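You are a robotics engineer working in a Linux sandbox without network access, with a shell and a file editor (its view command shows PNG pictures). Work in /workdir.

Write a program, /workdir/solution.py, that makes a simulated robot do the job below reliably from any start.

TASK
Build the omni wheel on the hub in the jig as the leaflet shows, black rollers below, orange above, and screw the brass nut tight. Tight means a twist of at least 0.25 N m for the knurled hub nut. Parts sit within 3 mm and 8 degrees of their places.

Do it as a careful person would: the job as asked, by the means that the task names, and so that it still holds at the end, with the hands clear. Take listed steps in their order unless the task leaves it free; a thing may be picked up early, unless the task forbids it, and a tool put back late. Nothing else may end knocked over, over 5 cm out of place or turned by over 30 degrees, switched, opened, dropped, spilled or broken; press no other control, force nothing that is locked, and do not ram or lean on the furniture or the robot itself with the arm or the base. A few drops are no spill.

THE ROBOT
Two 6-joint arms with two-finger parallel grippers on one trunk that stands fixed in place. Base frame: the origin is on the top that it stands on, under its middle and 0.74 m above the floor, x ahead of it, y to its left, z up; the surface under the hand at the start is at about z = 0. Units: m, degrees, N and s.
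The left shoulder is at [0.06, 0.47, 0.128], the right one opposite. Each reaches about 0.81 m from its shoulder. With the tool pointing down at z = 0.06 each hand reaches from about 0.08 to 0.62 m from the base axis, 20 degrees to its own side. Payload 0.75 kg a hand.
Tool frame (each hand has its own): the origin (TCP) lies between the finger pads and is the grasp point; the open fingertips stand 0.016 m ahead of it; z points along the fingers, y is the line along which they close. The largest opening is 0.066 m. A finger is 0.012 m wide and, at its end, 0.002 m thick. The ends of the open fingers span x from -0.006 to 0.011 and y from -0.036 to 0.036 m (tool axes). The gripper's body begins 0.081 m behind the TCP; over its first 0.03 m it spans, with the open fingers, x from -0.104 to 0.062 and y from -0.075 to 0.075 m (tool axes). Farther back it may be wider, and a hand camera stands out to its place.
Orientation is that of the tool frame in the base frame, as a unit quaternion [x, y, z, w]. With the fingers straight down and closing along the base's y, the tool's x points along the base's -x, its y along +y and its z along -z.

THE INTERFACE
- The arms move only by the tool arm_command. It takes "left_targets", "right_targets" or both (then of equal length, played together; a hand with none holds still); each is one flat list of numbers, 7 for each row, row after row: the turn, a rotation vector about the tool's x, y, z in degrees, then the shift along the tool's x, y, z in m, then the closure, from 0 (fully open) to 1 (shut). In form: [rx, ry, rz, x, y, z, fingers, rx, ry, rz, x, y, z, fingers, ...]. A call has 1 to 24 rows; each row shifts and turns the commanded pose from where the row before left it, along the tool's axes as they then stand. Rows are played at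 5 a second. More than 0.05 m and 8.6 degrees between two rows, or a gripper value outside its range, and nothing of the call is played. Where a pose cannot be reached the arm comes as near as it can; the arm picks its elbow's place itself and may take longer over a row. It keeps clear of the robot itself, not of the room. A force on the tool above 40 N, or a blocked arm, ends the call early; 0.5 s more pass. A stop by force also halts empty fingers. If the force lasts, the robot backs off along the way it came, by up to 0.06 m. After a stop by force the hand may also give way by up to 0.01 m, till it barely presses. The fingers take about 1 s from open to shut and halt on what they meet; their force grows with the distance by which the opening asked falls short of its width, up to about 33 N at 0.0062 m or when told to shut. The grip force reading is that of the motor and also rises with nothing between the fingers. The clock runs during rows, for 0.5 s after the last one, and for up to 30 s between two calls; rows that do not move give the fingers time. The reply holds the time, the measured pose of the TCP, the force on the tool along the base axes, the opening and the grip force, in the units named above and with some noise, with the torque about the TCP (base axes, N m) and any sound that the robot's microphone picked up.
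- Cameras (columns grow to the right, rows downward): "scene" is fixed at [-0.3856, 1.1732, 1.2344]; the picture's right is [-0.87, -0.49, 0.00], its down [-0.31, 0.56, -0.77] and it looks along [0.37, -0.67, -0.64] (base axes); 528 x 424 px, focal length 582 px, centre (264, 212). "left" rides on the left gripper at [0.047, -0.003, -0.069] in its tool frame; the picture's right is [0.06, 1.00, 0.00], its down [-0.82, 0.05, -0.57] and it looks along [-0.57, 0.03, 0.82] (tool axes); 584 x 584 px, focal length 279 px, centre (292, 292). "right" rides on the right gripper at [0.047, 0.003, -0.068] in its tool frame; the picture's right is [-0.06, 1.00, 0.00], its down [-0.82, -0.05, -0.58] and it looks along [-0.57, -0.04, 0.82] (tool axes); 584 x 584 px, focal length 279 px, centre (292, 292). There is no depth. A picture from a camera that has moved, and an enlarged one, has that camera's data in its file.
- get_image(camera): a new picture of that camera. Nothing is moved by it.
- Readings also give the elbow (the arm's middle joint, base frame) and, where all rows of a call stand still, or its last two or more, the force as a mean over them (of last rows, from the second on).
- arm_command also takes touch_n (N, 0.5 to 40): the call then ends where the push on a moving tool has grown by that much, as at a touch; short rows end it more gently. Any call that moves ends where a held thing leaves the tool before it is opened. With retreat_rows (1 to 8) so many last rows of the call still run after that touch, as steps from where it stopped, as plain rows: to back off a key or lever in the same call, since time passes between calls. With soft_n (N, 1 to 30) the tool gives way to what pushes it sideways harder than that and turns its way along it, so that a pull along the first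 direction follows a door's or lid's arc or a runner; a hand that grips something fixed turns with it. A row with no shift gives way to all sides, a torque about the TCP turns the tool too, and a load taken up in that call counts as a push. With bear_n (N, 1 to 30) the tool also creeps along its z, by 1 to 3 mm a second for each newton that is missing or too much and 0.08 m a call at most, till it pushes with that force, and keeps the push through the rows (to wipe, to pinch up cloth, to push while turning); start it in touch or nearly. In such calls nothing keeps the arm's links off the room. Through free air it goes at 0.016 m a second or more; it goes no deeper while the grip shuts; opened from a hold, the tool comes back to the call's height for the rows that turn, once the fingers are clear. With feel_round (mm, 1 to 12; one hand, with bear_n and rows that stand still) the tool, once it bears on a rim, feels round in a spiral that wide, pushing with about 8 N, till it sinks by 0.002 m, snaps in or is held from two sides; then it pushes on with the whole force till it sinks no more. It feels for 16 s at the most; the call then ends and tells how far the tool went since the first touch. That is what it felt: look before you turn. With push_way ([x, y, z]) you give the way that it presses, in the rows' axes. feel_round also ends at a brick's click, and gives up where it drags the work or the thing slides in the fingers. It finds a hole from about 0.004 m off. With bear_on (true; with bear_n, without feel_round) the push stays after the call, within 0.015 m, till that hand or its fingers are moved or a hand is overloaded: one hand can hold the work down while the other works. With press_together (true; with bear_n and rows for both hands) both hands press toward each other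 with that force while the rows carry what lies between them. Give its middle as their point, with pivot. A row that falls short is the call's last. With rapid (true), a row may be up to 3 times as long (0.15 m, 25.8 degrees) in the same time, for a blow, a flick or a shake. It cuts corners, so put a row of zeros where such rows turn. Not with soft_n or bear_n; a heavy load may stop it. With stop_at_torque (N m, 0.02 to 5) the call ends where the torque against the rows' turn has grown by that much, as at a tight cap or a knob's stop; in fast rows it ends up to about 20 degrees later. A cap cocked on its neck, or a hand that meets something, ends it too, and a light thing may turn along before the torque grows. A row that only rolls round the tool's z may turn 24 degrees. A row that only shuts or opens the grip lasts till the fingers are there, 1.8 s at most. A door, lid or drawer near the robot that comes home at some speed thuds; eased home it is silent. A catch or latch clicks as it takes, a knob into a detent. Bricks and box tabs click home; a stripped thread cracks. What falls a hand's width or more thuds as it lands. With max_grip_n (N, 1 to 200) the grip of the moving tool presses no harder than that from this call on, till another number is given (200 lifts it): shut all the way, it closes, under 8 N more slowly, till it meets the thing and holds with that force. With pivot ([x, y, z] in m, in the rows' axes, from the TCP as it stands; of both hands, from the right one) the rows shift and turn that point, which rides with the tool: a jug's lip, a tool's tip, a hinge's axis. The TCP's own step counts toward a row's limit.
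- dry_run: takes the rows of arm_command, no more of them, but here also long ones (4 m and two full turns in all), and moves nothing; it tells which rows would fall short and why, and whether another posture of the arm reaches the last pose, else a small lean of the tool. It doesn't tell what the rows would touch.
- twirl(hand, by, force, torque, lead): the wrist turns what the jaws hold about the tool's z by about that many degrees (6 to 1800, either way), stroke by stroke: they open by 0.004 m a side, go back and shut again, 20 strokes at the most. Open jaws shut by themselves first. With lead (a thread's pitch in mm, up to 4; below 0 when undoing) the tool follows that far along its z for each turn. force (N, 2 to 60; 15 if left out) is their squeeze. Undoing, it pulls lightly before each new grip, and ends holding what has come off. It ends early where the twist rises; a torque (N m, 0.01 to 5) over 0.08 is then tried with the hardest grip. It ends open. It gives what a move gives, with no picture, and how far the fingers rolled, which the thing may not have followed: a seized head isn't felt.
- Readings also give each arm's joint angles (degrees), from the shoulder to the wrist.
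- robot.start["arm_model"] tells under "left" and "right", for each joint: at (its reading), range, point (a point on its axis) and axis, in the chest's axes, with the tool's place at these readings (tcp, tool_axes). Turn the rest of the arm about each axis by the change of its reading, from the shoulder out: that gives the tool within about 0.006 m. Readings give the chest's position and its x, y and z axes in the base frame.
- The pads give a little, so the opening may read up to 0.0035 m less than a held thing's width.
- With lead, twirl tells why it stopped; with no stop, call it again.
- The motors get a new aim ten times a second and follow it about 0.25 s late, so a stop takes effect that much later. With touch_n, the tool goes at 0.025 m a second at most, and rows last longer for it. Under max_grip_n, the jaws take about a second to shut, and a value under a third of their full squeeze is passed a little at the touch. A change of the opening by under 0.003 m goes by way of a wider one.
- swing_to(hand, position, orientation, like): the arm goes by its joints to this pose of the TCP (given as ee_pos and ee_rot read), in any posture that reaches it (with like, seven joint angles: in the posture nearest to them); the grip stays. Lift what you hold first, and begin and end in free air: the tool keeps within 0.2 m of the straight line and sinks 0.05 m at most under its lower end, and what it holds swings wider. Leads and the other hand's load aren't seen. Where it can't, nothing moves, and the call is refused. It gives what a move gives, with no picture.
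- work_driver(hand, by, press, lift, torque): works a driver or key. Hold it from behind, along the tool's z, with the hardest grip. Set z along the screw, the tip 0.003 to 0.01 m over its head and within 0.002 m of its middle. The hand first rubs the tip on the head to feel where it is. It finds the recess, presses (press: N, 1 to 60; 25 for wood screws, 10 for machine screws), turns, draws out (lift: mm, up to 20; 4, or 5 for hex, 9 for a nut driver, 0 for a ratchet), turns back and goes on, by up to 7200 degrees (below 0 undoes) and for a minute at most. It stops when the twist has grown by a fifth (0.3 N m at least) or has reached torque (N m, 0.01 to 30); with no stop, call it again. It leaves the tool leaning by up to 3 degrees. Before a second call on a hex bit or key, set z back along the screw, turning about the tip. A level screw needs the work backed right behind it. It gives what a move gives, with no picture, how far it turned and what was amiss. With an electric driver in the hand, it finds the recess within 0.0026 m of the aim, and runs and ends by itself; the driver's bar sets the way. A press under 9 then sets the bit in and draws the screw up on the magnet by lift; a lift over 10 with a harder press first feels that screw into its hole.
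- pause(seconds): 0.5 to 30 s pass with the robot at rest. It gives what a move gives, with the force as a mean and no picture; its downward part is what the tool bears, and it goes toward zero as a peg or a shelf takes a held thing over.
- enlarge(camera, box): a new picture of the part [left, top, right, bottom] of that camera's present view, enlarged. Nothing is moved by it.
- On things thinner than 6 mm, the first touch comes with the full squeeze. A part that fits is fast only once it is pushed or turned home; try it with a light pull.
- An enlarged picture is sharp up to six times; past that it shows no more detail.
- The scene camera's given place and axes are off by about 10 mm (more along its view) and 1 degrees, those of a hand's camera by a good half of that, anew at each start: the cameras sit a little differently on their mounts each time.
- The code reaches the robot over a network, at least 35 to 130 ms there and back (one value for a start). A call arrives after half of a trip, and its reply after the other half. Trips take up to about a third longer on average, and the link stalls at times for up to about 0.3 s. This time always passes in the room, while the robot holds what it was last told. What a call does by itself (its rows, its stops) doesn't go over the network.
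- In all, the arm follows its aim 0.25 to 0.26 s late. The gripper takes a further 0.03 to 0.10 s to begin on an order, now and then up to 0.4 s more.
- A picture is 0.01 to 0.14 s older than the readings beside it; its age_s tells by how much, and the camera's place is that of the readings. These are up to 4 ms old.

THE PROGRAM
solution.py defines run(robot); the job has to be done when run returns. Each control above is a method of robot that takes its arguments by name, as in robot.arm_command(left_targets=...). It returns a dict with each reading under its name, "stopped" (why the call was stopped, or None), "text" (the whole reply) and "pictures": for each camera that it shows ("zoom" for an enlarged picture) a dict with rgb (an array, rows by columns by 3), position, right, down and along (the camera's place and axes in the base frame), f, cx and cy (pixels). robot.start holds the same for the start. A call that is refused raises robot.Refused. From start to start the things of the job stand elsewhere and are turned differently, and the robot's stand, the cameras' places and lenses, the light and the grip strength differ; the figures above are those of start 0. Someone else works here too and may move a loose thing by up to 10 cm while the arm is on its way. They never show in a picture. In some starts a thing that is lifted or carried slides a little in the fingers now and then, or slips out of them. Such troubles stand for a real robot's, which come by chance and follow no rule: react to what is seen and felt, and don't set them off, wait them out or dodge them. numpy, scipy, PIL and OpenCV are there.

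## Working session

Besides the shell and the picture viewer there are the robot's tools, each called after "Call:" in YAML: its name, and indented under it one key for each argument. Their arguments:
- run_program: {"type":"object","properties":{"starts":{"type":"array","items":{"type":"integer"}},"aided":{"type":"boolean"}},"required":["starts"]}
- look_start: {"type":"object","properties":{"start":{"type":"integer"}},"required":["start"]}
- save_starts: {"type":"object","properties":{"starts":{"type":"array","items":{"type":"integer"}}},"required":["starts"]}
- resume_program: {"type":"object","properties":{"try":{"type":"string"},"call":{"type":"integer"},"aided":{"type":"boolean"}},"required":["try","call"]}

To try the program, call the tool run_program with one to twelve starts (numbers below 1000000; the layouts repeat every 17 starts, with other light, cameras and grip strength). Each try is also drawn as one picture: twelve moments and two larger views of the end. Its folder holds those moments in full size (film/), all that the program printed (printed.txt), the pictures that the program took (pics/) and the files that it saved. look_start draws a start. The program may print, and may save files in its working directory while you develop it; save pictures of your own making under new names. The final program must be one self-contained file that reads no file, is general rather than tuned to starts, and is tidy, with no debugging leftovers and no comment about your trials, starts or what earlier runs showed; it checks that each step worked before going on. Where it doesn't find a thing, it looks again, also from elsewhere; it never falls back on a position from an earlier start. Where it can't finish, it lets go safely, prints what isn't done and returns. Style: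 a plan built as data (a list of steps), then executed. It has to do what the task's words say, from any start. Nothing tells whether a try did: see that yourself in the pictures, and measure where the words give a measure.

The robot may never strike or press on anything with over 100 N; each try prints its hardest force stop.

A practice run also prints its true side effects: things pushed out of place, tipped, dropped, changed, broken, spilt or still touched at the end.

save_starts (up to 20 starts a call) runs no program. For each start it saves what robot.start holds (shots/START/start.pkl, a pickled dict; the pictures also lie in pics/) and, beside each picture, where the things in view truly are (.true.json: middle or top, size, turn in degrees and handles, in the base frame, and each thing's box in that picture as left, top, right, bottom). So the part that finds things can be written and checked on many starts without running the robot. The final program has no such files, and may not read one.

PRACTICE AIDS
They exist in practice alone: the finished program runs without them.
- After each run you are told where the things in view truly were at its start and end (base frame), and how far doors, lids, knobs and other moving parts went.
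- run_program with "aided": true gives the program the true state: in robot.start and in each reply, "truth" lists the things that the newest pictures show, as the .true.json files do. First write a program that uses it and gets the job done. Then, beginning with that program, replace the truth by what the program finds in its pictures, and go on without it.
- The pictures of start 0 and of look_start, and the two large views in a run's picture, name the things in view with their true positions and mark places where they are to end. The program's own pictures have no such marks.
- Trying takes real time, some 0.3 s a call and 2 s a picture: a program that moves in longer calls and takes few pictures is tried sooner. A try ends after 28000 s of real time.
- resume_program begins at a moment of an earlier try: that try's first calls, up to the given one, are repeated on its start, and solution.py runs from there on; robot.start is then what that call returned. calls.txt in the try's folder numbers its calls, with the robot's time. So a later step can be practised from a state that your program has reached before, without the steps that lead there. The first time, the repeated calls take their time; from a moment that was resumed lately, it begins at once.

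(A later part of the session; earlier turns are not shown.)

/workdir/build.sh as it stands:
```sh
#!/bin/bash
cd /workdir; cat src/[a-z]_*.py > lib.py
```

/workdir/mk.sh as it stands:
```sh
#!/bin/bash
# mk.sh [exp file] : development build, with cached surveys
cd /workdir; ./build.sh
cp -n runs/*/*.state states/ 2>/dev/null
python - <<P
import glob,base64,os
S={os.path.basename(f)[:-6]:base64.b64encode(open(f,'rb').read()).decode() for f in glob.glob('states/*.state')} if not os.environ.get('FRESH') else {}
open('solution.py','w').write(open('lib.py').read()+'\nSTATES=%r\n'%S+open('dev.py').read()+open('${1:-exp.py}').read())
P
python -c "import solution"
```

```bash
cd /workdir; cat exp.py | wc -c; FRESH=1 ./mk.sh; wc solution.py; cat dev.py | head -80
```

```text
0
  2161  12664 101157 solution.py

import pickle,time,zlib,base64
LOG=[]
import builtins
TRACE=open('trace.txt','w') if __import__('os').getcwd()!='/workdir' else None
def print(*a):
    builtins.print(*a,file=TRACE); TRACE and TRACE.flush()
    if str(a[0]).startswith(('Mishap','Could','Not done','The ','real')): builtins.print(*a)
_fa=fit_again
def fit_again(view,shape,T,sigma,reach,covers=()):
    f=_fa(view,shape,T,sigma,reach,covers)
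    name=lambda s:[k for k,v in SHAPES.items() if v is s][0]
    LOG.append((getattr(view,'no',-1),name(shape),T,f.T,f.score,f.count,[(name(c),t) for c,t in covers]))
    return f
def two(n): return [max(x[4] for x in LOG[n:] if (x[1]==LOG[n][1])==same) for same in (True,False)]
_view=Builder.view; VIEWS=[]
def view(self,arm,around=None):
    v=_view(self,arm,around); v.no=len(VIEWS); VIEWS.append((arm.side,arm.opening,arm.mount.copy(),v.camera)); return v
Builder.view=view
def dump(): pickle.dump((LOG,VIEWS),open('log.pkl','wb'))
np.set_printoptions(precision=1,suppress=True,linewidth=200)
def start_key(robot): return 'k%d'%(int(np.abs(np.array(robot.start['pictures']['scene']['position'])*(1e4,1e7,1e10)).sum())%10**9)
def save_state(b,name):
    d={k:v for k,v in vars(b.world).items() if k not in('loose','built')}
    open(name,'wb').write(zlib.compress(pickle.dumps((d,[vars(t) for t in b.world.loose],[vars(t) for t in b.world.built],[(a.offsets,a.mount,a.base) for a in b.arms]))))
def load_state(b,text):
    d,loose,built,cal=pickle.loads(zlib.decompress(base64.b64decode(text)))
    b.world=w=World.__new__(World); vars(w).update(d); w.fallen=set(); w.loose=[Thing(**{**t,'failures':[]}) for t in loose]; w.built=[Thing(**t) for t in built]
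    for a,c in zip(b.arms,cal): a.offsets,a.mount,a.base=c
_survey=Builder.survey
def survey(self):
    key=start_key(self.robot); t=time.time()
    if key in STATES:
        load_state(self,STATES[key])
        for a in self.arms: a.swing(a.parked)
    else:
        _survey(self); save_state(self,key+'.state')
    w=self.world; print('survey %.0fs'%(time.time()-t),w.hub[:3,3]*1000,[len(w.of_kind(k)) for k in LOOSE_KINDS],*[a.base*1000 for a in self.arms])
Builder.survey=survey
T0=time.time(); MOVES=[]
_measure=Builder.measure
def measure(self,job,pressed=False):
    n=len(LOG); seat,off=_measure(self,job,pressed); a=job.arm; l=off
    if job.thing.kind in ROLLERS: x=seat[:3,0]; l=(off@x,off@np.cross(EZ,x),off[2])
    print('    %s v%d (%.1f %.1f %.1f) %.1fdeg s%.2f/%.2f Fz%.0f'%('P' if pressed else 'm',len(VIEWS)-1,*np.array(l)/MM,angle_of(inv(seat)@a.tool@inv(job.held)),*two(n),a.reply[a.side+'_contact_force'][2]),untwist(inv(job.grip)@job.held)*(1e3,1e3,1e3,57,57,57))
    return seat,off
Builder.measure=measure
_judge=Builder.judge
def judge(self,view,thing):
    n=len(LOG); T,ok=_judge(self,view,thing)
    print('   judge v%d'%view.no,thing.kind,None if T is None else untwist(inv(thing.T)@T)*(1e3,1e3,1e3,57,57,57),*['%.2f'%l[4] for l in LOG[n:n+2]],'%.2f'%max(l[4] for l in LOG[n+2:]),'OK' if ok else 'NOT-IN'); return T,ok
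Builder.judge=judge
_sn=Builder.see_nut
def see_nut(self,arm,seat,h):
    n=len(LOG); s,h=_sn(self,arm,seat,h); print('   nut v%d h%.1f s%.2f/%.2f'%(len(VIEWS)-1,h/MM,*two(n))); return s,h
Builder.see_nut=see_nut
_roll=Arm.roll
def roll(self,*a,**k):
    try: _roll(self,*a,**k)
    finally: print('     roll',a[0],'q6 %.0f T %.2f'%(np.degrees(self.q[5]),self.torque[2]),self.reply[self.side+'_contact_force'],self.opening)
Arm.roll=roll
_search=Builder.search
def search(self,kind,*a):
    n=len(VIEWS); _search(self,kind,*a)
    if len(VIEWS)>n: print('  search',kind,'v%d-%d'%(n,len(VIEWS)-1),'missing',self.world.missing(kind))
Builder.search=search
_co=Builder.carry_out
def carry_out(self,job):
    lean=lambda T:np.degrees(np.arccos(-T[2,2]))
    print('%s %s %s cost %.0f from'%('SEAT' if job.to_seat else 'RELAY',job.thing.kind,job.arm.side,job.cost),job.thing.place/MM,'lean %.0f/%.0f v%d call %d t%.0f'%(lean(job.take.tool),lean(job.put.tool),len(VIEWS),CALLS[0],time.time()-T0))
    return _co(self,job)
Builder.carry_out=carry_out
_move=Arm.move
def move(self,*poses,**k):
    start=self.tool; _move(self,*poses,**k); MOVES.append((self.side,start,poses[-1],self.tool,self.q.copy(),self.closure,self.opening))
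Arm.move=move
CALLS=[0]; KNOWN={'truth','stopped','taken','text','pictures','time_s'}
class Counting:
    def __init__(s,r): s.r=r; s.start=r.start; s.Refused=r.Refused
    def __getattr__(s,n):
```

Call:
run_program:
  starts: [40,42,38,33]

```text
start 40: the program ran to its end; ended at 824 s after 430 calls; force stops 0; side effects: none; picture: runs/037_start40/film.png
truly, at the start (base frame, m): slotted plate middle [0.378, 0.181, 0.006], turned -105.0 degrees; middle plate middle [0.164, -0.149, 0.015], turned -122.0 degrees; cover plate middle [0.525, -0.272, 0.006], turned 80.0 degrees; wheel roller middle [0.262, 0.466, 0.013], turned -78.0 degrees; wheel roller middle [0.176, 0.003, 0.013], turned 10.0 degrees; wheel roller middle [0.475, 0.309, 0.013], turned -158.0 degrees; wheel roller middle [0.069, 0.248, 0.013], turned -85.0 degrees; wheel roller middle [0.236, 0.347, 0.021], turned -39.0 degrees; wheel roller middle [0.491, 0.41, 0.013], turned -14.0 degrees; wheel roller middle [0.312, -0.178, 0.013], turned 99.0 degrees; wheel roller middle [0.091, -0.317, 0.013], turned -98.0 degrees; wheel roller middle [0.396, -0.17, 0.013], turned 128.0 degrees; wheel roller middle [0.334, -0.473, 0.013], turned -141.0 degrees; wheel roller middle [0.36, -0.067, 0.018], turned 8.0 degrees; wheel roller middle [0.336, -0.257, 0.013], turned -167.0 degrees; knurled hub nut middle [0.469, 0.038, 0.007], turned -133.0 degrees
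truly, at the end (base frame, m): slotted plate middle [0.33, -0.01, 0.041], turned 89.0 degrees; middle plate middle [0.33, -0.01, 0.062], turned 149.0 degrees; cover plate middle [0.33, -0.01, 0.083], turned 88.0 degrees; wheel roller middle [0.275, -0.04, 0.044], turned -61.0 degrees; wheel roller middle [0.329, -0.073, 0.044], turned -1.0 degrees; wheel roller middle [0.385, 0.021, 0.044], turned -61.0 degrees; wheel roller middle [0.331, 0.053, 0.044], turned -1.0 degrees; wheel roller middle [0.384, -0.042, 0.044], turned 59.0 degrees; wheel roller middle [0.277, 0.022, 0.044], turned -121.0 degrees; wheel roller middle [0.36, -0.065, 0.074], turned 29.0 degrees; wheel roller middle [0.362, 0.045, 0.074], turned 149.0 degrees; wheel roller middle [0.393, -0.011, 0.074], turned 89.0 degrees; wheel roller middle [0.298, -0.063, 0.074], turned 149.0 degrees; wheel roller middle [0.3, 0.045, 0.074], turned 29.0 degrees; wheel roller middle [0.268, -0.009, 0.074], turned -91.0 degrees; knurled hub nut middle [0.33, -0.01, 0.096], turned 180.0 degrees
The nut is down and took a twist of 0.52 N m.
The wheel is built and the nut is tight.
real 1115 s

start 42: the program ran to its end; ended at 800 s after 410 calls; force stops 0; side effects: none; picture: runs/037_start42/film.png
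truly, at the start (base frame, m): slotted plate middle [0.176, 0.094, 0.006], turned -128.0 degrees; middle plate middle [0.117, -0.181, 0.015], turned -61.0 degrees; cover plate middle [0.505, -0.219, 0.006], turned -86.0 degrees; wheel roller middle [0.269, 0.482, 0.013], turned -110.0 degrees; wheel roller middle [0.423, 0.459, 0.013], turned 138.0 degrees; wheel roller middle [0.437, 0.142, 0.013], turned 67.0 degrees; wheel roller middle [0.219, 0.362, 0.021], turned -53.0 degrees; wheel roller middle [0.446, 0.058, 0.013], turned 145.0 degrees; wheel roller middle [0.226, 0.259, 0.013], turned 166.0 degrees; wheel roller middle [0.441, -0.48, 0.013], turned 13.0 degrees; wheel roller middle [0.306, -0.129, 0.013], turned -129.0 degrees; wheel roller middle [0.383, -0.104, 0.013], turned -68.0 degrees; wheel roller middle [0.265, -0.496, 0.013], turned -130.0 degrees; wheel roller middle [0.281, -0.228, 0.013], turned -17.0 degrees; wheel roller middle [0.466, -0.397, 0.013], turned -69.0 degrees; knurled hub nut middle [0.329, 0.119, 0.007], turned 30.0 degrees
truly, at the end (base frame, m): slotted plate middle [0.33, -0.01, 0.041], turned 147.0 degrees; middle plate middle [0.33, -0.01, 0.062], turned -152.0 degrees; cover plate middle [0.33, -0.01, 0.083], turned 148.0 degrees; wheel roller middle [0.274, -0.039, 0.044], turned 118.0 degrees; wheel roller middle [0.385, 0.019, 0.044], turned 117.0 degrees; wheel roller middle [0.382, -0.044, 0.044], turned -123.0 degrees; wheel roller middle [0.332, 0.053, 0.044], turned -3.0 degrees; wheel roller middle [0.327, -0.072, 0.044], turned 177.0 degrees; wheel roller middle [0.277, 0.023, 0.044], turned 57.0 degrees; wheel roller middle [0.267, -0.009, 0.074], turned 88.0 degrees; wheel roller middle [0.3, 0.045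, 0.074], turned -152.0 degrees; wheel roller middle [0.363, 0.044, 0.074], turned 148.0 degrees; wheel roller middle [0.36, -0.065, 0.074], turned -153.0 degrees; wheel roller middle [0.296, -0.063, 0.074], turned -32.0 degrees; wheel roller middle [0.393, -0.013, 0.074], turned -92.0 degrees; knurled hub nut middle [0.33, -0.01, 0.096], turned 115.0 degrees
The nut is down and took a twist of 0.60 N m.
The wheel is built and the nut is tight.
real 1115 s

start 38: the program ran to its end; ended at 848 s after 447 calls; force stops 0; side effects: none; picture: runs/037_start38/film.png
truly, at the start (base frame, m): slotted plate middle [0.275, 0.175, 0.006], turned -78.0 degrees; middle plate middle [0.13, -0.136, 0.015], turned -79.0 degrees; cover plate middle [0.369, -0.187, 0.006], turned -55.0 degrees; wheel roller middle [0.202, 0.043, 0.013], turned -80.0 degrees; wheel roller middle [0.482, 0.261, 0.013], turned 162.0 degrees; wheel roller middle [0.279, 0.302, 0.021], turned 72.0 degrees; wheel roller middle [0.263, 0.493, 0.013], turned -101.0 degrees; wheel roller middle [0.393, 0.42, 0.018], turned -100.0 degrees; wheel roller middle [0.545, 0.338, 0.013], turned 120.0 degrees; wheel roller middle [0.568, -0.251, 0.013], turned 118.0 degrees; wheel roller middle [0.21, -0.441, 0.018], turned -86.0 degrees; wheel roller middle [0.515, -0.457, 0.013], turned -117.0 degrees; wheel roller middle [0.125, -0.326, 0.016], turned 4.0 degrees; wheel roller middle [0.207, -0.371, 0.021], turned 16.0 degrees; wheel roller middle [0.29, -0.517, 0.013], turned -19.0 degrees; knurled hub nut middle [0.429, 0.138, 0.007], turned -121.0 degrees
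truly, at the end (base frame, m): slotted plate middle [0.33, -0.01, 0.041], turned 88.0 degrees; middle plate middle [0.33, -0.01, 0.062], turned 28.0 degrees; cover plate middle [0.33, -0.01, 0.083], turned 88.0 degrees; wheel roller middle [0.332, 0.053, 0.044], turned -2.0 degrees; wheel roller middle [0.385, 0.02, 0.044], turned 118.0 degrees; wheel roller middle [0.275, -0.039, 0.044], turned 118.0 degrees; wheel roller middle [0.328, -0.073, 0.044], turned 178.0 degrees; wheel roller middle [0.277, 0.023, 0.044], turned 58.0 degrees; wheel roller middle [0.384, -0.043, 0.044], turned 58.0 degrees; wheel roller middle [0.359, -0.066, 0.074], turned -154.0 degrees; wheel roller middle [0.364, 0.042, 0.074], turned -32.0 degrees; wheel roller middle [0.296, -0.063, 0.074], turned -32.0 degrees; wheel roller middle [0.393, -0.012, 0.074], turned -92.0 degrees; wheel roller middle [0.268, -0.008, 0.074], turned 88.0 degrees; wheel roller middle [0.302, 0.046, 0.074], turned 28.0 degrees; knurled hub nut middle [0.33, -0.01, 0.096], turned -155.0 degrees
Mishap: the black part is not where it was
The nut is down and took a twist of 0.55 N m.
The wheel is built and the nut is tight.
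real 1168 s

start 33: the program ran to its end; ended at 774 s after 399 calls; force stops 0; side effects: none; picture: runs/037_start33/film.png
truly, at the start (base frame, m): slotted plate middle [0.31, 0.122, 0.006], turned -154.0 degrees; middle plate middle [0.183, -0.177, 0.015], turned 98.0 degrees; cover plate middle [0.426, -0.186, 0.006], turned 106.0 degrees; wheel roller middle [0.494, 0.359, 0.013], turned 175.0 degrees; wheel roller middle [0.455, 0.191, 0.013], turned 8.0 degrees; wheel roller middle [0.464, 0.439, 0.013], turned -172.0 degrees; wheel roller middle [0.095, 0.341, 0.013], turned 114.0 degrees; wheel roller middle [0.322, 0.469, 0.013], turned -82.0 degrees; wheel roller middle [0.34, 0.258, 0.013], turned -23.0 degrees; wheel roller middle [0.606, -0.263, 0.013], turned -164.0 degrees; wheel roller middle [0.539, -0.34, 0.013], turned 48.0 degrees; wheel roller middle [0.124, -0.311, 0.013], turned 35.0 degrees; wheel roller middle [0.27, -0.398, 0.021], turned -163.0 degrees; wheel roller middle [0.21, -0.466, 0.013], turned -179.0 degrees; wheel roller middle [0.429, -0.466, 0.013], turned -152.0 degrees; knurled hub nut middle [0.466, 0.253, 0.007], turned -102.0 degrees
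truly, at the end (base frame, m): slotted plate middle [0.33, -0.01, 0.041], turned -91.0 degrees; middle plate middle [0.33, -0.01, 0.062], turned 29.0 degrees; cover plate middle [0.33, -0.01, 0.083], turned 88.0 degrees; wheel roller middle [0.385, 0.02, 0.044], turned 119.0 degrees; wheel roller middle [0.329, -0.073, 0.044], turned -1.0 degrees; wheel roller middle [0.276, 0.022, 0.044], turned 59.0 degrees; wheel roller middle [0.383, -0.043, 0.044], turned -122.0 degrees; wheel roller middle [0.275, -0.04, 0.044], turned -61.0 degrees; wheel roller middle [0.331, 0.052, 0.044], turned -1.0 degrees; wheel roller middle [0.361, -0.065, 0.074], turned -152.0 degrees; wheel roller middle [0.297, -0.063, 0.074], turned -31.0 degrees; wheel roller middle [0.393, -0.011, 0.074], turned -91.0 degrees; wheel roller middle [0.3, 0.045, 0.074], turned -152.0 degrees; wheel roller middle [0.363, 0.043, 0.074], turned 149.0 degrees; wheel roller middle [0.267, -0.008, 0.074], turned -91.0 degrees; knurled hub nut middle [0.33, -0.01, 0.096], turned 57.0 degrees
The nut is down and took a twist of 0.52 N m.
The wheel is built and the nut is tight.
real 1100 s
```

View /workdir/runs/037_start38/film.png

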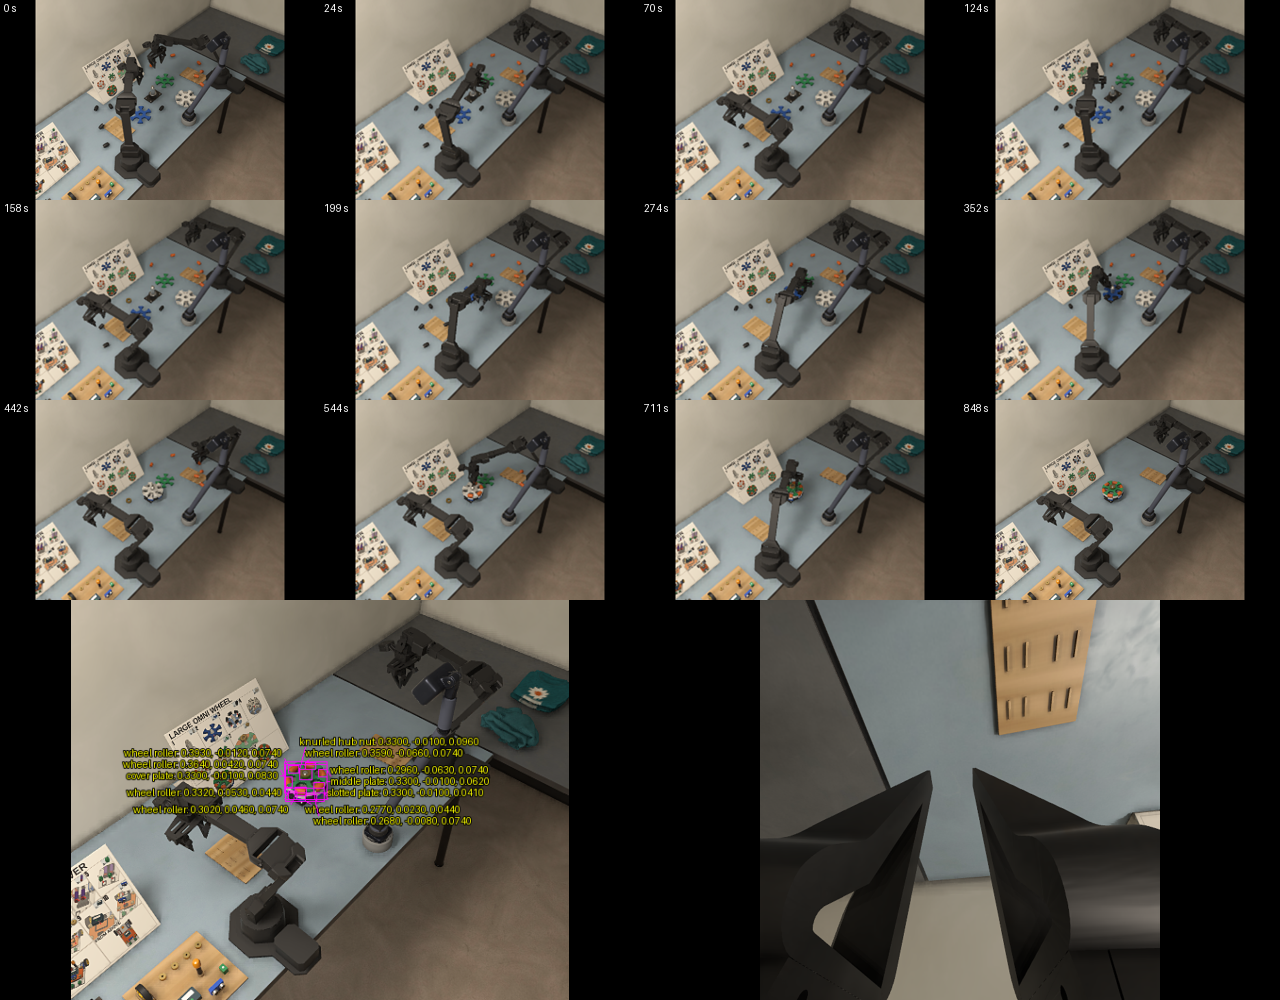

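```bash
cd /workdir; cat src/j_steps.py
```

```text
# ---------------------------------------------------------------- the steps

# Views of the table, about each shoulder: radius, lean of the fingers, and headings (outward is positive).
SURVEY = ((0.16, 0, (0, -85)), (0.27, 10, (-75, -10)), (0.40, 15, (-8, -38, -72)))
SURVEY_HEIGHT = 0.24
# Views of the hub: distance, lean and roll.
HUB_VIEWS = ((0.17, 12, -80), (0.17, 22, 80), (0.2, 32, 0))
# A roller's way into its pocket: shift toward its low end and height over its seat (mm), and tilt.
ROCKING = ((-1, 21, 9), (-1, 13.5, 9), (3.5, 12.5, 9), (3.5, 6, 9), (0.3, 4, 0), (0, -0.5, 0))
# Heights of a part's underside on its way down the hub.
OVER_STUD, ON_THREAD, OVER_HEX, ON_HEX = STUD_TOP + 9 * MM, STUD_TOP - 6 * MM, HEX_TOP + 6 * MM, HEX_TOP - 9 * MM
# The nut: degrees and descent of one stroke, and the twists (N m) at which it counts as snug and as tight.
STROKE, STROKE_SINK = 300, 2.3 * MM
SNUG, TIGHT, TIGHT_ENOUGH = 0.2, 0.5, 0.37
# Where to seek the wheel in a picture: a turn within the plates' play on the hub, and how far round (mm).
WHEEL_GUESSES = ((0, 3), (0, 6), (0, 9), (2.5, 4), (-2.5, 4), (5, 4), (-5, 4))
# The share by which a roller's distance from the camera, judged by its size, may be off.
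DEPTH_DOUBT = 0.02


def held_spread(kind):
    return spread(4, 0.7, 3, 0.1, 8, 2) if kind in ROLLERS else spread(4, 4, 5, 6, 6, 3)


def at_height(seat, z):
    return shift(z=z - seat[2, 3]) @ seat


class Builder:
    def __init__(self, robot):
        self.robot = robot
        self.arms = [Arm(robot, side) for side in ("left", "right")]
        self.world = None

    # ---- looking

    def view(self, arm, around=None):
        """A picture from the hand's camera, enlarged round some points if they are given."""
        if around is None:
            return View(self.robot.get_image(camera=arm.side)["pictures"][arm.side], arm)
        pixels = arm.lens.pixels(apply(inv(arm.tool @ arm.mount), around))
        half = min(np.ptp(pixels, axis=0).max() / 2, arm.lens.size.min() / 2)
        middle = np.clip((pixels.min(0) + pixels.max(0)) / 2, half, arm.lens.size - half)
        box = [int(v) for v in (*(middle - half), *(middle + half))]
        return View(self.robot.enlarge(camera=arm.side, box=box)["pictures"]["zoom"], arm)

    def look(self, arm):
        view = self.view(arm).mask_fingers()
        self.world.note(view)
        return view

    def sight_fingers(self, arm):
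        """Find the fingertips in the hand's camera, half open and open."""
        sightings = []
        for opening in (25 * MM, FULL_OPENING):
            arm.grip(opening)
            view = self.view(arm, apply(arm.tool, millimetres([(0, 55, 0), (0, -55, 0)])))
            sightings.append((view, "fingers", fit_fingers(view, min(opening, 65.8 * MM))))
        sightings.sort(key=lambda sighting: -sighting[2].score)
        arm.mount = inv(sightings[0][2].T)
        return sightings[:1] + [sighting for sighting in sightings[1:] if sighting[2].score > 0.85]

    def sweep(self, arm, places):
        """Views from those of some places, given as to `Arm.outward`, that an arm reaches."""
        views = []
        for place in places:
            q = arm.solve(arm.outward(*place))
            if arm.chain.slack(q) > 2:
                arm.swing(q)
                views.append(self.view(arm).mask_fingers())
        arm.swing(arm.parked)
        return views

    def hub_places(self, arm, hub):
        for distance, lean, roll in HUB_VIEWS:
            lean += 8 * (arm.distance(hub) > 0.53)
            out, _, up = turn(EY, lean) @ (distance * EZ)
            yield arm.facing(hub), arm.distance(hub) - out, 0.03 + up, lean, roll

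    def survey(self):
        """Look over the table with both hands, calibrate the arms on what they see, and map it."""
        for arm in self.arms:
            arm.swing(arm.parked)
        views, sightings = [], [sighting for arm in self.arms for sighting in self.sight_fingers(arm)]
        for turned in (0, 14, 7):
            for arm in self.arms:
                more = self.sweep(arm, [(arm.sign * (azimuth + turned), radius, SURVEY_HEIGHT, lean)
                                        for radius, lean, azimuths in SURVEY for azimuth in azimuths])
                views += more
                sightings += sight(more, PLATES, rough=True)
            calibrate(self.arms, sightings, np.eye(4))
            jigs = sight(views, ["jig"])
            if jigs:
                break
        else:
            raise Trouble("the jig is not to be seen")
        view, _, fit = max(jigs, key=lambda sighting: sighting[2].score)
        hub = upright(view.camera @ fit.T)
        close = [view for arm in self.arms for view in self.sweep(arm, self.hub_places(arm, hub[:3, 3]))]
        sightings += sight(close, PLATES) + [turned_like(sighting, hub) for sighting in jigs + sight(close, ["jig"])]
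        self.world = World(calibrate(self.arms, sightings, hub), views + close, self.arms)

    def look_from(self, arm, place):
        """A wide view from a place, or None if the arm cannot get there."""
        try:
            self.travel(arm, arm.outward(*place))
            arm.grip(FULL_OPENING)
        except Trouble:
            return None
        return self.look(arm)

    def nearest_arms(self):
        return sorted(self.arms, key=lambda arm: norm(arm.tool[:3, 3] - self.world.hub[:3, 3]))

    def over_wheel(self, arm, turned=0):
        hub = self.world.hub[:3, 3]
        return arm.facing(hub) + turned, arm.distance(hub) - 0.06, 0.2, 22

    def search(self, kind, near, turned):
        """Look over the table until all parts of a kind are found, beginning near a point."""
        places = [(arm, self.over_wheel(arm, turned / 2)) for arm in self.arms]
        places += [(arm, (arm.sign * azimuth + turned, radius + 0.03, 0.2, lean))
                   for arm in self.arms for radius, lean, azimuths in SURVEY for azimuth in azimuths]
        for arm, place in sorted(places, key=lambda item: norm((item[0].outward(*item[1])[:3, 3] - near)[:2])):
            if self.world.missing(kind) <= 0:
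                return
            self.look_from(arm, place)

    # ---- moving

    def travel(self, arm, T, load=None):
        """Bring a tool to a pose through free air, with the other arm out of the way."""
        other, = (one for one in self.arms if one is not arm)
        self.park(other)
        self.swing(arm, arm.solve(arm.drawn_in(T)), load)

    def park(self, arm):
        if np.abs(arm.q - arm.parked).max() > 0.1:
            self.swing(arm, arm.parked)

    def swing(self, arm, q, load=None):
        if arm.chain.slack(q) < 1:
            raise Trouble("the %s arm cannot reach the pose" % arm.side)
        for stop in route(self.world, arm, q, load):
            arm.swing(stop)

    def stand_clear(self):
        for arm in self.arms if self.world else ():
            self.park(arm)

    # ---- taking and putting down

    def pick(self, job):
        """Take a loose part, looking at it again from just above."""
        arm, thing = job.arm, job.thing
        for _ in range(3):
            self.travel(arm, job.take.tool @ shift(z=-HOVER))
            arm.grip(job.take.opening)
            self.look(arm)
            if thing not in self.world.loose:
                raise Trouble("the %s part is not where it was" % thing.kind)
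            take = taking(self.world, arm, thing, job.grip)
            if take is None:
                raise Trouble("the %s part cannot be taken as planned" % thing.kind)
            change, job.take = inv(job.take.tool) @ take.tool, take
            if angle_of(change) < 15 and norm(change[:3, 3]) < 15 * MM:
                break
        else:
            self.travel(arm, job.take.tool @ shift(z=-HOVER))
        arm.grip(job.take.opening)
        arm.move(job.take.tool @ shift(z=-25 * MM), job.take.tool)
        if (inv(job.take.tool) @ arm.tool)[2, 3] < -8 * MM:
            raise Trouble("the hand does not get down to the %s part" % thing.kind)
        arm.grip(0.0)
        job.held = job.grip @ shift(*(inv(job.take.tool) @ arm.tool)[:3, 3] * (1, 0, 1))
        self.check_hold(job)
        self.world.loose.remove(thing)
        if self.world.caught(thing.kind, job.part):
            return
        if job.take.aside is not None:
            arm.move(shift(z=4 * MM) @ arm.tool, shift(*job.take.aside + 4 * MM * EZ) @ arm.tool)
            job.take.part = shift(*job.take.aside) @ job.take.part
        arm.move(shift(*job.take.rise) @ arm.tool, step=10 * MM)
        self.check_hold(job)

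    def holds(self, job):
        return job.arm.closure == 1 and -6 * MM < job.arm.opening - HANDLING[job.thing.kind].width < 5 * MM

    def check_hold(self, job):
        if not self.holds(job):
            raise Trouble("the %s part is not in the fingers" % job.thing.kind)

    def see_held(self, job, view):
        """Measure how the part sits in the fingers; gives its shape and pose in the picture."""
        self.check_hold(job)
        kind, mount = job.thing.kind, job.arm.mount
        guesses = [(inv(job.held @ spin(EY, pitch) @ mount), 6 * MM) for pitch in (0, 8, -8, 18, -18)]
        fit = best_fit(view, SHAPES[kind], guesses, held_spread(kind))
        if fit.score < 0.4:
            raise Trouble("the %s part is not seen in the fingers" % kind)
        job.held = inv(mount @ fit.T)
        return SHAPES[kind], fit.T

    def carry(self, job):
        self.travel(job.arm, shift(*job.put.rise) @ job.put.part @ job.held, (job.thing.kind, job.held))

    def lay_down(self, job):
        """Put the held part on the table."""
        self.carry(job)
        try:
            self.see_held(job, self.view(job.arm).mask_fingers())
        except Trouble:
            self.check_hold(job)
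        tool = job.put.part @ job.held
        job.arm.move(shift(*job.put.rise / 3) @ tool, shift(z=-1 * MM) @ tool)
        self.let_go(job.arm, job.put.opening)
        self.world.loose.append(Thing(job.thing.kind, job.put.part))

    def let_go(self, arm, opening):
        arm.grip(opening)
        arm.move(arm.tool @ shift(z=-20 * MM), arm.tool @ shift(z=-HOVER), step=10 * MM)

    def recover(self, job):
        """After a mishap: put a held part back where it lay, or else open the fingers, and get clear."""
        arm, thing = job.arm, job.thing
        thing.failures.append((arm, job.grip))
        if self.holds(job) and thing not in self.world.loose and not self.world.caught(thing.kind, job.part):
            try:
                if self.world.on_wheel(arm.tool[:3, 3]):
                    arm.move(at_height(arm.tool, max(arm.tool[2, 3], 0.14)))
                job.put = job.take
                self.lay_down(job)
                self.world.loose[-1].failures = thing.failures
                return
            except Trouble as trouble:
                print("Mishap:", trouble)
        if thing not in self.world.loose:
            self.world.fallen.add(thing.kind)
        arm.grip(max(arm.opening + 6 * MM, job.take.opening))
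        arm.back_off(HOVER if arm.tool[2, 3] < 0.12 else 0.0)
        self.look(arm)

    # ---- seating

    def wheel_shift(self, view, kind, covers, pressed=False):
        """The wheel's pose as a view shows it, against its pose in the map; None if it doesn't show."""
        base = self.world.built[0] if kind in PLATES else self.world.top_plate()
        tilt = 1.5 if pressed else 0.3
        sigma = spread(2, 2, 1.5, 0.3, 0.3, 0.2) if kind in PLATES else spread(2, 2, 1.5, tilt, tilt, 1.5)
        guesses = [(view.local(base.T @ spin(EZ, yaw)), reach * MM)
                   for yaw, reach in WHEEL_GUESSES if yaw == 0 or base.kind in PLATES]
        fit = best_fit(view, SHAPES[base.kind], guesses, sigma, covers + self.world.covers(view, base), enough=0.77)
        return view.camera @ fit.T @ inv(base.T) if fit.score > 0.4 else None

    def measure(self, job, pressed=False):
        """Picture the held part over the wheel; gives its seat as this arm sees it, and its offset from there."""
        arm, kind = job.arm, job.thing.kind
        around = apply(arm.tool, millimetres([(-25, 0, 10), (50, 40, 25), (50, -40, 25)])) if kind in ROLLERS else None
        view = self.view(arm, around).mask_fingers()
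        moved = self.wheel_shift(view, kind, [self.see_held(job, view)], pressed)
        if moved is None:
            raise Trouble("the wheel is not seen in its place")
        seat = moved @ job.put.part
        return seat, (job.part - seat)[:3, 3]

    def line_up(self, job, seat, z, within):
        """Bring the held part onto the hub's axis at a height; gives its seat as last seen."""
        for _ in range(3):
            job.arm.move(at_height(seat, z) @ job.held)
            seat, offset = self.measure(job)
            if norm(offset[:2]) < within:
                break
        return seat

    def rock_in(self, job, seat):
        """Poses that take a roller into its pocket one end first, so that the pocket's wall guides the other."""
        hard = self.world.obstacles(seat[:3, 3])[0]

        def way(side):
            axis = side * seat[:3, 0]
            return [pose(turn(np.cross(EZ, axis), tilt) @ seat[:3, :3], seat[:3, 3] + (ahead * axis + up * EZ) * MM)
                    @ job.held for ahead, up, tilt in ROCKING]

        def cost(poses):
            room = min(hand_gap(T, job.arm.opening, hard) for T in poses[:2]) / MM
            return min(strain(job.arm, poses), 50) + 3 * max(0, 3 - room) + 10 * poses[0][2, 2]

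        return min(way(1), way(-1), key=cost)

    def seat_roller(self, job):
        self.carry(job)
        seat, offset = self.measure(job)
        for attempt in range(6):
            if offset[2] > 8 * MM:
                job.arm.move(*self.rock_in(job, seat), step=4 * MM)
            else:
                job.arm.move(shift(z=6 * MM) @ seat @ job.held, shift(z=-0.5 * MM) @ seat @ job.held, step=3 * MM)
            seat, offset = self.measure(job, pressed=True)
            if offset[2] < (2.5 * MM if attempt < 2 else 5.5 * MM) and norm(offset[:2]) < 3 * MM:
                return
            if offset[2] > 8 * MM or norm(offset[:2]) > 5 * MM:
                job.arm.move(shift(z=25 * MM - offset[2]) @ job.arm.tool)
                seat, offset = self.measure(job)
        raise Trouble("the roller does not go into its pocket")

    def thread_plate(self, job):
        """Pass a plate over the stud and start it on the hexagon; gives its seat as last seen."""
        self.carry(job)
        seat = self.line_up(job, self.measure(job)[0], OVER_STUD, 2 * MM)
        for yaw in (0, 0, 1.5, -1.5, 3, -3):
            seat = self.line_up(job, seat, OVER_HEX, 1.5 * MM)
            job.arm.move(at_height(seat, ON_HEX) @ spin(EZ, yaw) @ job.held)
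            seat, _ = self.measure(job)
            if job.part[2, 3] < ON_HEX + 4.5 * MM:
                return seat
            if job.part[2, 3] > OVER_HEX:
                seat = self.line_up(job, seat, OVER_STUD, 1.5 * MM)
        raise Trouble("the %s plate does not go onto the hub" % job.thing.kind)

    def seat_plate(self, job):
        """Take a plate down the hub as far as it slides freely. If it stops on the rollers, turn it within its play."""
        if self.world.caught(job.thing.kind, job.part):
            turned = heading((inv(job.put.part) @ job.part)[:3, 0])
            job.put.part = job.put.part @ spin(EZ, turned - wrap(turned, 60))
            seat, _ = self.measure(job)
        else:
            seat = self.thread_plate(job)

        def height():
            return job.part[2, 3] - seat[2, 3]

        for z in np.linspace(height(), 0, int(abs(height()) / (16 * MM)) + 2)[1:]:
            job.arm.move(shift(z=z) @ seat @ job.held)
            if height() > z + 7 * MM:
                break
        for yaw in (3, -3, 5, -5):
            if 3.5 * MM < height() < 12 * MM:
                tool = seat @ spin(EZ, yaw) @ job.held
                job.arm.move(shift(z=height() - 1 * MM) @ tool, tool, step=3 * MM)

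    def wound_back(self, arm, seat, grip):
        """The nut's seat, turned so that the wrist has a whole stroke ahead of it."""
        q = arm.solve(at_height(seat, STUD_TOP) @ grip)
        return seat @ spin(EZ, STROKE / 2 + arm.clockwise * np.degrees(q[5]))

    def seat_nut(self, job):
        """Set the nut on the stud and start it on the thread."""
        job.put.part = self.wound_back(job.arm, job.put.part, job.held)
        self.carry(job)
        seat = self.line_up(job, self.measure(job)[0], OVER_STUD - 3 * MM, 1.2 * MM)
        job.arm.move(at_height(seat, ON_THREAD) @ job.held)
        self.stroke(job.arm)

    def judge(self, view, thing):
        """Where a part lies that should be in its seat (None if it doesn't show), and whether it is in."""
        kind, seat, covers = thing.kind, thing.T, self.world.covers(view, thing)
        T = view.local(at_height(seat, ON_THREAD) if kind == "nut" else seat)
        fit = fit_again(view, SHAPES[kind], T, spread(2, 2, 2, 0.1, 0.7, 2), 3 * MM, covers)
        free = fit_again(view, SHAPES[kind], T, spread(4, 4, 8, 0.1 if kind in ROLLERS else 5, 8, 8), 8 * MM, covers)
        fit = free if free.score > fit.score + 0.03 else fit
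        moved = self.wheel_shift(view, kind, [(SHAPES[kind], fit.T)])
        if fit.score < 0.55 or fit.count < 40 or moved is None:
            return None, False
        T = inv(moved) @ view.camera @ fit.T
        if T[2, 3] < seat[2, 3] - 4 * MM:
            return None, False
        miss = apply(inv(seat) @ T, millimetres([(22, 0, 0), (-22, 0, 0), (0, 0, 0)]))
        if kind in ROLLERS:
            eye = apply(inv(seat), view.camera[:3, 3])
            miss -= eye * np.clip(miss[2] @ eye / (eye @ eye), -DEPTH_DOUBT, DEPTH_DOUBT)
            return T, np.hypot(miss[:, 1], miss[:, 2]).max() < 2.6 * MM and abs(miss[2, 0]) < 3 * MM
        return T, norm(miss[2, :2]) < 3 * MM and miss[:, 2].max() < (17 * MM if kind == "nut" else 3 * MM)

    def inspect(self, arm, kind, seat):
        """Look at a part that should be in its seat. It goes on the list of the built or of the loose parts."""
        around = seat[:3, 3] + 45 * MM * np.vstack([EX, -EX, EY, -EY]) if kind in ROLLERS else None
        T, seated = self.judge(self.view(arm, around).mask_fingers(), Thing(kind, seat))
        if seated:
            self.world.built.append(Thing(kind, seat))
        elif T is not None:
            self.world.loose.append(Thing(kind, T, seen_from=0.15))

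    def examine(self, kind, seat):
        """Bring a hand over a seat to see whether a part that is on no list sits in it."""
        for _, arm, _, put in seat_options(self.world, self.arms, kind, seat)[:1]:
            self.travel(arm, put.tool @ shift(z=-HOVER))
            arm.grip(FULL_OPENING if kind == "nut" else put.opening)
            self.inspect(arm, kind, seat)

    # ---- the steps of the plan

    def carry_out(self, job):
        kind = job.thing.kind
        try:
            self.pick(job)
            if job.to_seat:
                (self.seat_roller if kind in ROLLERS else self.seat_plate if kind in PLATES else self.seat_nut)(job)
                self.let_go(job.arm, job.put.opening)
                self.inspect(job.arm, kind, job.put.part)
            else:
                self.lay_down(job)
        except Trouble as trouble:
            print("Mishap:", trouble)
            self.recover(job)

    def make_room(self, kind, seat, before):
        """Move away the parts of a kind that the parts `before`, once built in, would put out of the hand's reach."""
        world = self.world
        wheel = [Thing(other, world.hub @ place) for other, place in before]

        def hemmed_in(thing):
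            return norm(thing.place[:2] - world.hub[:2, 3]) < 0.2 and not any(
                taking(world, arm, thing, grip, 25 - cost, wheel)
                for arm in self.arms for cost, grip in HANDLING[kind].all_grips)

        for attempt in range(8):
            if attempt < 3:
                self.search(kind, world.hub[:3, 3], 12 * (attempt % 3 - 1))
            things = list(filter(hemmed_in, world.of_kind(kind)))
            options = things and seat_options(world, self.arms, kind, world.hub @ seat, wheel)
            job = options and relay_job(world, self.arms, things, options, wheel)
            if not job:
                return
            self.carry_out(job)

    def install(self, kind, seat):
        """Get a part of a kind into its seat, by way of another place on the table if need be."""
        world, seat, last_seen = self.world, self.world.hub @ seat, self.world.hub[:3, 3]
        for attempt in range(8):
            unsure = world.missing(kind) > 0 and (attempt or not world.of_kind(kind))
            if unsure and world.on_wheel(last_seen) and not world.filled(seat):
                self.examine(kind, seat)
            if world.filled(seat):
                return
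            if unsure:
                self.search(kind, last_seen, 12 * (attempt % 3 - 1))
            options = seat_options(world, self.arms, kind, seat)
            job = options and best_job(world, self.arms, world.of_kind(kind), options)
            if job:
                self.carry_out(job)
                last_seen = job.arm.tool[:3, 3]
            else:
                world.loose, last_seen = [thing for thing in world.loose if thing.kind != kind], world.hub[:3, 3]
        if not world.filled(seat):
            raise Trouble("the %s part could not be put in" % kind)

    def check_rollers(self, kind, seats):
        """Look at all rollers of a layer before they are covered, and put back any that is out."""
        world, arm = self.world, self.nearest_arms()[0]
        world.loose = [thing for thing in world.loose if thing.kind != kind]
        self.travel(arm, arm.outward(*self.over_wheel(arm)))
        arm.grip(FULL_OPENING)
        view = self.view(arm, apply(world.top_plate().T, SKINS["white"] * 1.15)).mask_fingers()
        world.built = [thing for thing in world.built if thing.kind != kind or self.judge(view, thing)[1]]
        for seat in seats:
            self.install(kind, seat)

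    def see_nut(self, arm, seat, height):
        """The nut's seat as an arm sees it, and the nut's height over that, which was `height` when last seen."""
        view, shape = self.view(arm).mask_fingers(), SHAPES["nut"]
        fit = fit_again(view, shape, view.local(shift(z=height) @ seat), spread(2, 2, 4, 1, 1, 0.1), 4 * MM)
        moved = self.wheel_shift(view, "nut", [(shape, fit.T)])
        if fit.score < 0.45 or moved is None:
            self.world.built.pop()
            raise Trouble("the nut is not seen on the stud")
        return moved @ seat, (view.camera @ fit.T - moved @ seat)[2, 3]

    def stroke(self, arm):
        """Turn the held nut on by one stroke; tells whether it became snug."""
        try:
            arm.roll(STROKE, STROKE_SINK, stop_at_torque=SNUG)
            return False
        except Stopped:
            arm.aim = arm.resting(arm.q)
            return True

    def wrench(self, arm):
        """Twist the held nut in small steps, until it is tight or slips in the fingers; gives the greatest twist."""
        twists = [0.0]
        while twists[-1] < TIGHT and len(twists) < 12:
            arm.roll(1.5)
            twists.append(arm.torque[2])
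        return max(twists)

    def tighten(self, seat):
        """Screw the nut down, stroke by stroke, until it sits on the wheel and resists the twist that is asked.

        For strokes the nut is held on the wrist's axis, for the last twist in the middle of the pads.
        """
        self.install("nut", seat)
        grip, opening = HANDLING["nut"].grips[0][1], HANDLING["nut"].width + 12 * MM
        arm, height, twists, snug, firm = self.nearest_arms()[0], 10 * MM, [0.0], False, False
        seat = self.wound_back(arm, self.world.hub @ seat, grip)
        above = at_height(seat, STUD_TOP + 32 * MM) @ grip
        for count in range(16):
            self.travel(arm, above)
            arm.grip(opening)
            seen, height = self.see_nut(arm, seat, height)
            if height < 2.5 * MM and max(twists) > (TIGHT if len(twists) <= 3 else TIGHT_ENOUGH):
                print("The nut is down and took a twist of %.2f N m." % max(twists))
                return
            firm = height < (2.5 * MM if snug else -np.inf if firm else 0.7 * MM)
            tool = shift(z=max(height - 0.5 * MM, 0.0)) @ seen @ grip
            tool = tool @ spin(EZ, 7 * count) @ shift(x=-3 * MM) if firm else tool
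            try:
                arm.move(shift(z=12 * MM) @ tool, tool)
                arm.grip(0.0)
                twists = twists + [self.wrench(arm)] if firm else [0.0]
                snug = twists[-1] > SNUG if firm else self.stroke(arm)
            except Trouble as trouble:
                print("Mishap:", trouble)
            arm.grip(opening)
            arm.move(at_height(arm.tool, above[2, 3]), step=10 * MM)
        raise Trouble("the nut did not get tight")
```

Call:
run_program:
  starts: [43,44,45,46]

```text
start 43: the program ran to its end; ended at 825 s after 411 calls; force stops 0; side effects: none; picture: runs/038_start43/film.png
truly, at the start (base frame, m): slotted plate middle [0.378, 0.176, 0.006], turned 154.0 degrees; middle plate middle [0.191, -0.187, 0.015], turned 43.0 degrees; cover plate middle [0.484, -0.181, 0.006], turned -82.0 degrees; wheel roller middle [0.187, 0.488, 0.013], turned 33.0 degrees; wheel roller middle [0.449, 0.411, 0.013], turned 58.0 degrees; wheel roller middle [0.21, 0.029, 0.013], turned -125.0 degrees; wheel roller middle [0.13, 0.137, 0.013], turned -1.0 degrees; wheel roller middle [0.259, 0.48, 0.013], turned 80.0 degrees; wheel roller middle [0.382, -0.525, 0.013], turned 96.0 degrees; wheel roller middle [0.394, -0.345, 0.021], turned -80.0 degrees; wheel roller middle [0.328, -0.358, 0.021], turned -80.0 degrees; wheel roller middle [0.322, -0.477, 0.013], turned 20.0 degrees; wheel roller middle [0.461, -0.366, 0.013], turned 133.0 degrees; wheel roller middle [0.218, -0.481, 0.013], turned 36.0 degrees; knurled hub nut middle [0.391, 0.481, 0.007], turned 101.0 degrees; hex hub middle [0.33, -0.01, 0.057], turned -90.0 degrees
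truly, at the end (base frame, m): slotted plate middle [0.33, -0.01, 0.041], turned -92.0 degrees; middle plate middle [0.33, -0.01, 0.062], turned -32.0 degrees; cover plate middle [0.33, -0.01, 0.083], turned -93.0 degrees; wheel roller middle [0.332, 0.053, 0.044], turned -2.0 degrees; wheel roller middle [0.386, 0.019, 0.044], turned -63.0 degrees; wheel roller middle [0.274, -0.038, 0.044], turned -62.0 degrees; wheel roller middle [0.277, 0.023, 0.044], turned -122.0 degrees; wheel roller middle [0.328, -0.072, 0.044], turned -2.0 degrees; wheel roller middle [0.383, -0.044, 0.044], turned 58.0 degrees; wheel roller middle [0.393, -0.012, 0.074], turned 88.0 degrees; wheel roller middle [0.359, -0.065, 0.074], turned -152.0 degrees; wheel roller middle [0.296, -0.063, 0.074], turned 148.0 degrees; wheel roller middle [0.3, 0.045, 0.074], turned -152.0 degrees; wheel roller middle [0.267, -0.008, 0.074], turned -92.0 degrees; wheel roller middle [0.363, 0.043, 0.074], turned -32.0 degrees; knurled hub nut middle [0.33, -0.01, 0.096], turned -179.0 degrees
The nut is down and took a twist of 0.61 N m.
The wheel is built and the nut is tight.
real 1232 s

start 44: the program ran to its end; ended at 884 s after 454 calls; force stops 0; side effects: none; picture: runs/038_start44/film.png
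truly, at the start (base frame, m): slotted plate middle [0.188, 0.254, 0.006], turned 105.0 degrees; middle plate middle [0.158, 0.05, 0.015], turned -30.0 degrees; cover plate middle [0.494, -0.099, 0.006], turned -172.0 degrees; wheel roller middle [0.416, 0.428, 0.017], turned -16.0 degrees; wheel roller middle [0.344, 0.327, 0.013], turned 149.0 degrees; wheel roller middle [0.253, 0.616, 0.013], turned -76.0 degrees; wheel roller middle [0.467, 0.284, 0.013], turned 110.0 degrees; wheel roller middle [0.469, 0.361, 0.013], turned -25.0 degrees; wheel roller middle [0.377, 0.151, 0.014], turned 25.0 degrees; wheel roller middle [0.092, -0.198, 0.013], turned -30.0 degrees; wheel roller middle [0.355, -0.398, 0.013], turned 101.0 degrees; wheel roller middle [0.51, -0.23, 0.013], turned 133.0 degrees; wheel roller middle [0.195, -0.163, 0.013], turned -35.0 degrees; wheel roller middle [0.447, -0.308, 0.013], turned -101.0 degrees; wheel roller middle [0.123, -0.31, 0.013], turned -101.0 degrees; knurled hub nut middle [0.422, 0.215, 0.007], turned -101.0 degrees
truly, at the end (base frame, m): slotted plate middle [0.33, 0.09, 0.041], turned 88.0 degrees; middle plate middle [0.33, 0.09, 0.062], turned 27.0 degrees; cover plate middle [0.33, 0.09, 0.083], turned 88.0 degrees; wheel roller middle [0.385, 0.119, 0.044], turned 118.0 degrees; wheel roller middle [0.277, 0.123, 0.044], turned 58.0 degrees; wheel roller middle [0.275, 0.06, 0.044], turned 118.0 degrees; wheel roller middle [0.328, 0.027, 0.044], turned -2.0 degrees; wheel roller middle [0.383, 0.056, 0.044], turned 58.0 degrees; wheel roller middle [0.332, 0.152, 0.044], turned -2.0 degrees; wheel roller middle [0.358, 0.034, 0.074], turned -153.0 degrees; wheel roller middle [0.393, 0.087, 0.074], turned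 -94.0 degrees; wheel roller middle [0.364, 0.143, 0.074], turned -33.0 degrees; wheel roller middle [0.302, 0.146, 0.074], turned 27.0 degrees; wheel roller middle [0.296, 0.037, 0.074], turned -33.0 degrees; wheel roller middle [0.268, 0.093, 0.074], turned 87.0 degrees; knurled hub nut middle [0.33, 0.09, 0.096], turned -6.0 degrees
The nut is down and took a twist of 0.56 N m.
The wheel is built and the nut is tight.
real 1311 s

start 45: the program ran to its end; ended at 867 s after 433 calls; force stops 0; side effects: none; picture: runs/038_start45/film.png
truly, at the start (base frame, m): slotted plate middle [0.366, 0.235, 0.006], turned -88.0 degrees; middle plate middle [0.271, -0.098, 0.015], turned 179.0 degrees; cover plate middle [0.563, -0.188, 0.006], turned 178.0 degrees; wheel roller middle [0.517, 0.537, 0.013], turned 156.0 degrees; wheel roller middle [0.295, 0.295, 0.013], turned -180.0 degrees; wheel roller middle [0.433, 0.589, 0.013], turned -130.0 degrees; wheel roller middle [0.203, 0.047, 0.013], turned -17.0 degrees; wheel roller middle [0.084, 0.321, 0.013], turned 74.0 degrees; wheel roller middle [0.424, 0.383, 0.021], turned 122.0 degrees; wheel roller middle [0.036, -0.224, 0.013], turned -172.0 degrees; wheel roller middle [0.355, -0.386, 0.013], turned 86.0 degrees; wheel roller middle [0.416, -0.035, 0.013], turned -18.0 degrees; wheel roller middle [0.108, -0.011, 0.013], turned 160.0 degrees; wheel roller middle [0.185, -0.38, 0.013], turned 121.0 degrees; wheel roller middle [0.494, -0.053, 0.013], turned -34.0 degrees; knurled hub nut middle [0.423, 0.064, 0.007], turned 4.0 degrees
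truly, at the end (base frame, m): slotted plate middle [0.33, 0.09, 0.041], turned -93.0 degrees; middle plate middle [0.33, 0.09, 0.062], turned 87.0 degrees; cover plate middle [0.33, 0.09, 0.083], turned -92.0 degrees; wheel roller middle [0.328, 0.027, 0.044], turned -3.0 degrees; wheel roller middle [0.277, 0.123, 0.044], turned 57.0 degrees; wheel roller middle [0.333, 0.152, 0.044], turned 177.0 degrees; wheel roller middle [0.274, 0.061, 0.044], turned 117.0 degrees; wheel roller middle [0.383, 0.056, 0.044], turned 58.0 degrees; wheel roller middle [0.385, 0.119, 0.044], turned 117.0 degrees; wheel roller middle [0.359, 0.034, 0.074], turned -154.0 degrees; wheel roller middle [0.267, 0.094, 0.074], turned 87.0 degrees; wheel roller middle [0.295, 0.038, 0.074], turned 147.0 degrees; wheel roller middle [0.303, 0.146, 0.074], turned -153.0 degrees; wheel roller middle [0.364, 0.142, 0.074], turned -34.0 degrees; wheel roller middle [0.392, 0.087, 0.074], turned 87.0 degrees; knurled hub nut middle [0.33, 0.09, 0.096], turned 86.0 degrees
Mishap: the orange part cannot be taken as planned
The nut is down and took a twist of 0.51 N m.
The wheel is built and the nut is tight.
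real 1296 s

start 46: the program ran to its end; ended at 855 s after 417 calls; force stops 0; side effects: none; picture: runs/038_start46/film.png
truly, at the start (base frame, m): slotted plate middle [0.183, 0.137, 0.006], turned -72.0 degrees; middle plate middle [0.141, -0.075, 0.015], turned -96.0 degrees; cover plate middle [0.372, -0.213, 0.006], turned -98.0 degrees; wheel roller middle [0.483, 0.175, 0.013], turned -178.0 degrees; wheel roller middle [0.376, 0.164, 0.013], turned -172.0 degrees; wheel roller middle [0.462, 0.008, 0.013], turned -136.0 degrees; wheel roller middle [0.429, 0.441, 0.013], turned -40.0 degrees; wheel roller middle [0.225, 0.485, 0.013], turned -99.0 degrees; wheel roller middle [0.382, 0.264, 0.013], turned -161.0 degrees; wheel roller middle [0.158, -0.217, 0.013], turned -110.0 degrees; wheel roller middle [0.206, -0.492, 0.013], turned 132.0 degrees; wheel roller middle [0.48, -0.498, 0.013], turned -147.0 degrees; wheel roller middle [0.344, -0.496, 0.013], turned 104.0 degrees; wheel roller middle [0.517, -0.282, 0.013], turned 51.0 degrees; wheel roller middle [0.421, -0.43, 0.013], turned 95.0 degrees; knurled hub nut middle [0.343, 0.102, 0.007], turned -35.0 degrees
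truly, at the end (base frame, m): slotted plate middle [0.33, -0.01, 0.041], turned 148.0 degrees; middle plate middle [0.33, -0.01, 0.062], turned 147.0 degrees; cover plate middle [0.33, -0.01, 0.083], turned -152.0 degrees; wheel roller middle [0.383, -0.044, 0.044], turned 59.0 degrees; wheel roller middle [0.277, 0.023, 0.044], turned 58.0 degrees; wheel roller middle [0.328, -0.073, 0.044], turned 178.0 degrees; wheel roller middle [0.331, 0.053, 0.044], turned -2.0 degrees; wheel roller middle [0.386, 0.019, 0.044], turned 118.0 degrees; wheel roller middle [0.275, -0.04, 0.044], turned 118.0 degrees; wheel roller middle [0.301, 0.046, 0.074], turned -153.0 degrees; wheel roller middle [0.364, 0.043, 0.074], turned -32.0 degrees; wheel roller middle [0.296, -0.063, 0.074], turned 147.0 degrees; wheel roller middle [0.359, -0.066, 0.074], turned -154.0 degrees; wheel roller middle [0.267, -0.007, 0.074], turned 87.0 degrees; wheel roller middle [0.393, -0.012, 0.074], turned -92.0 degrees; knurled hub nut middle [0.33, -0.01, 0.096], turned 73.0 degrees
The nut is down and took a twist of 0.54 N m.
The wheel is built and the nut is tight.
real 1258 s
```

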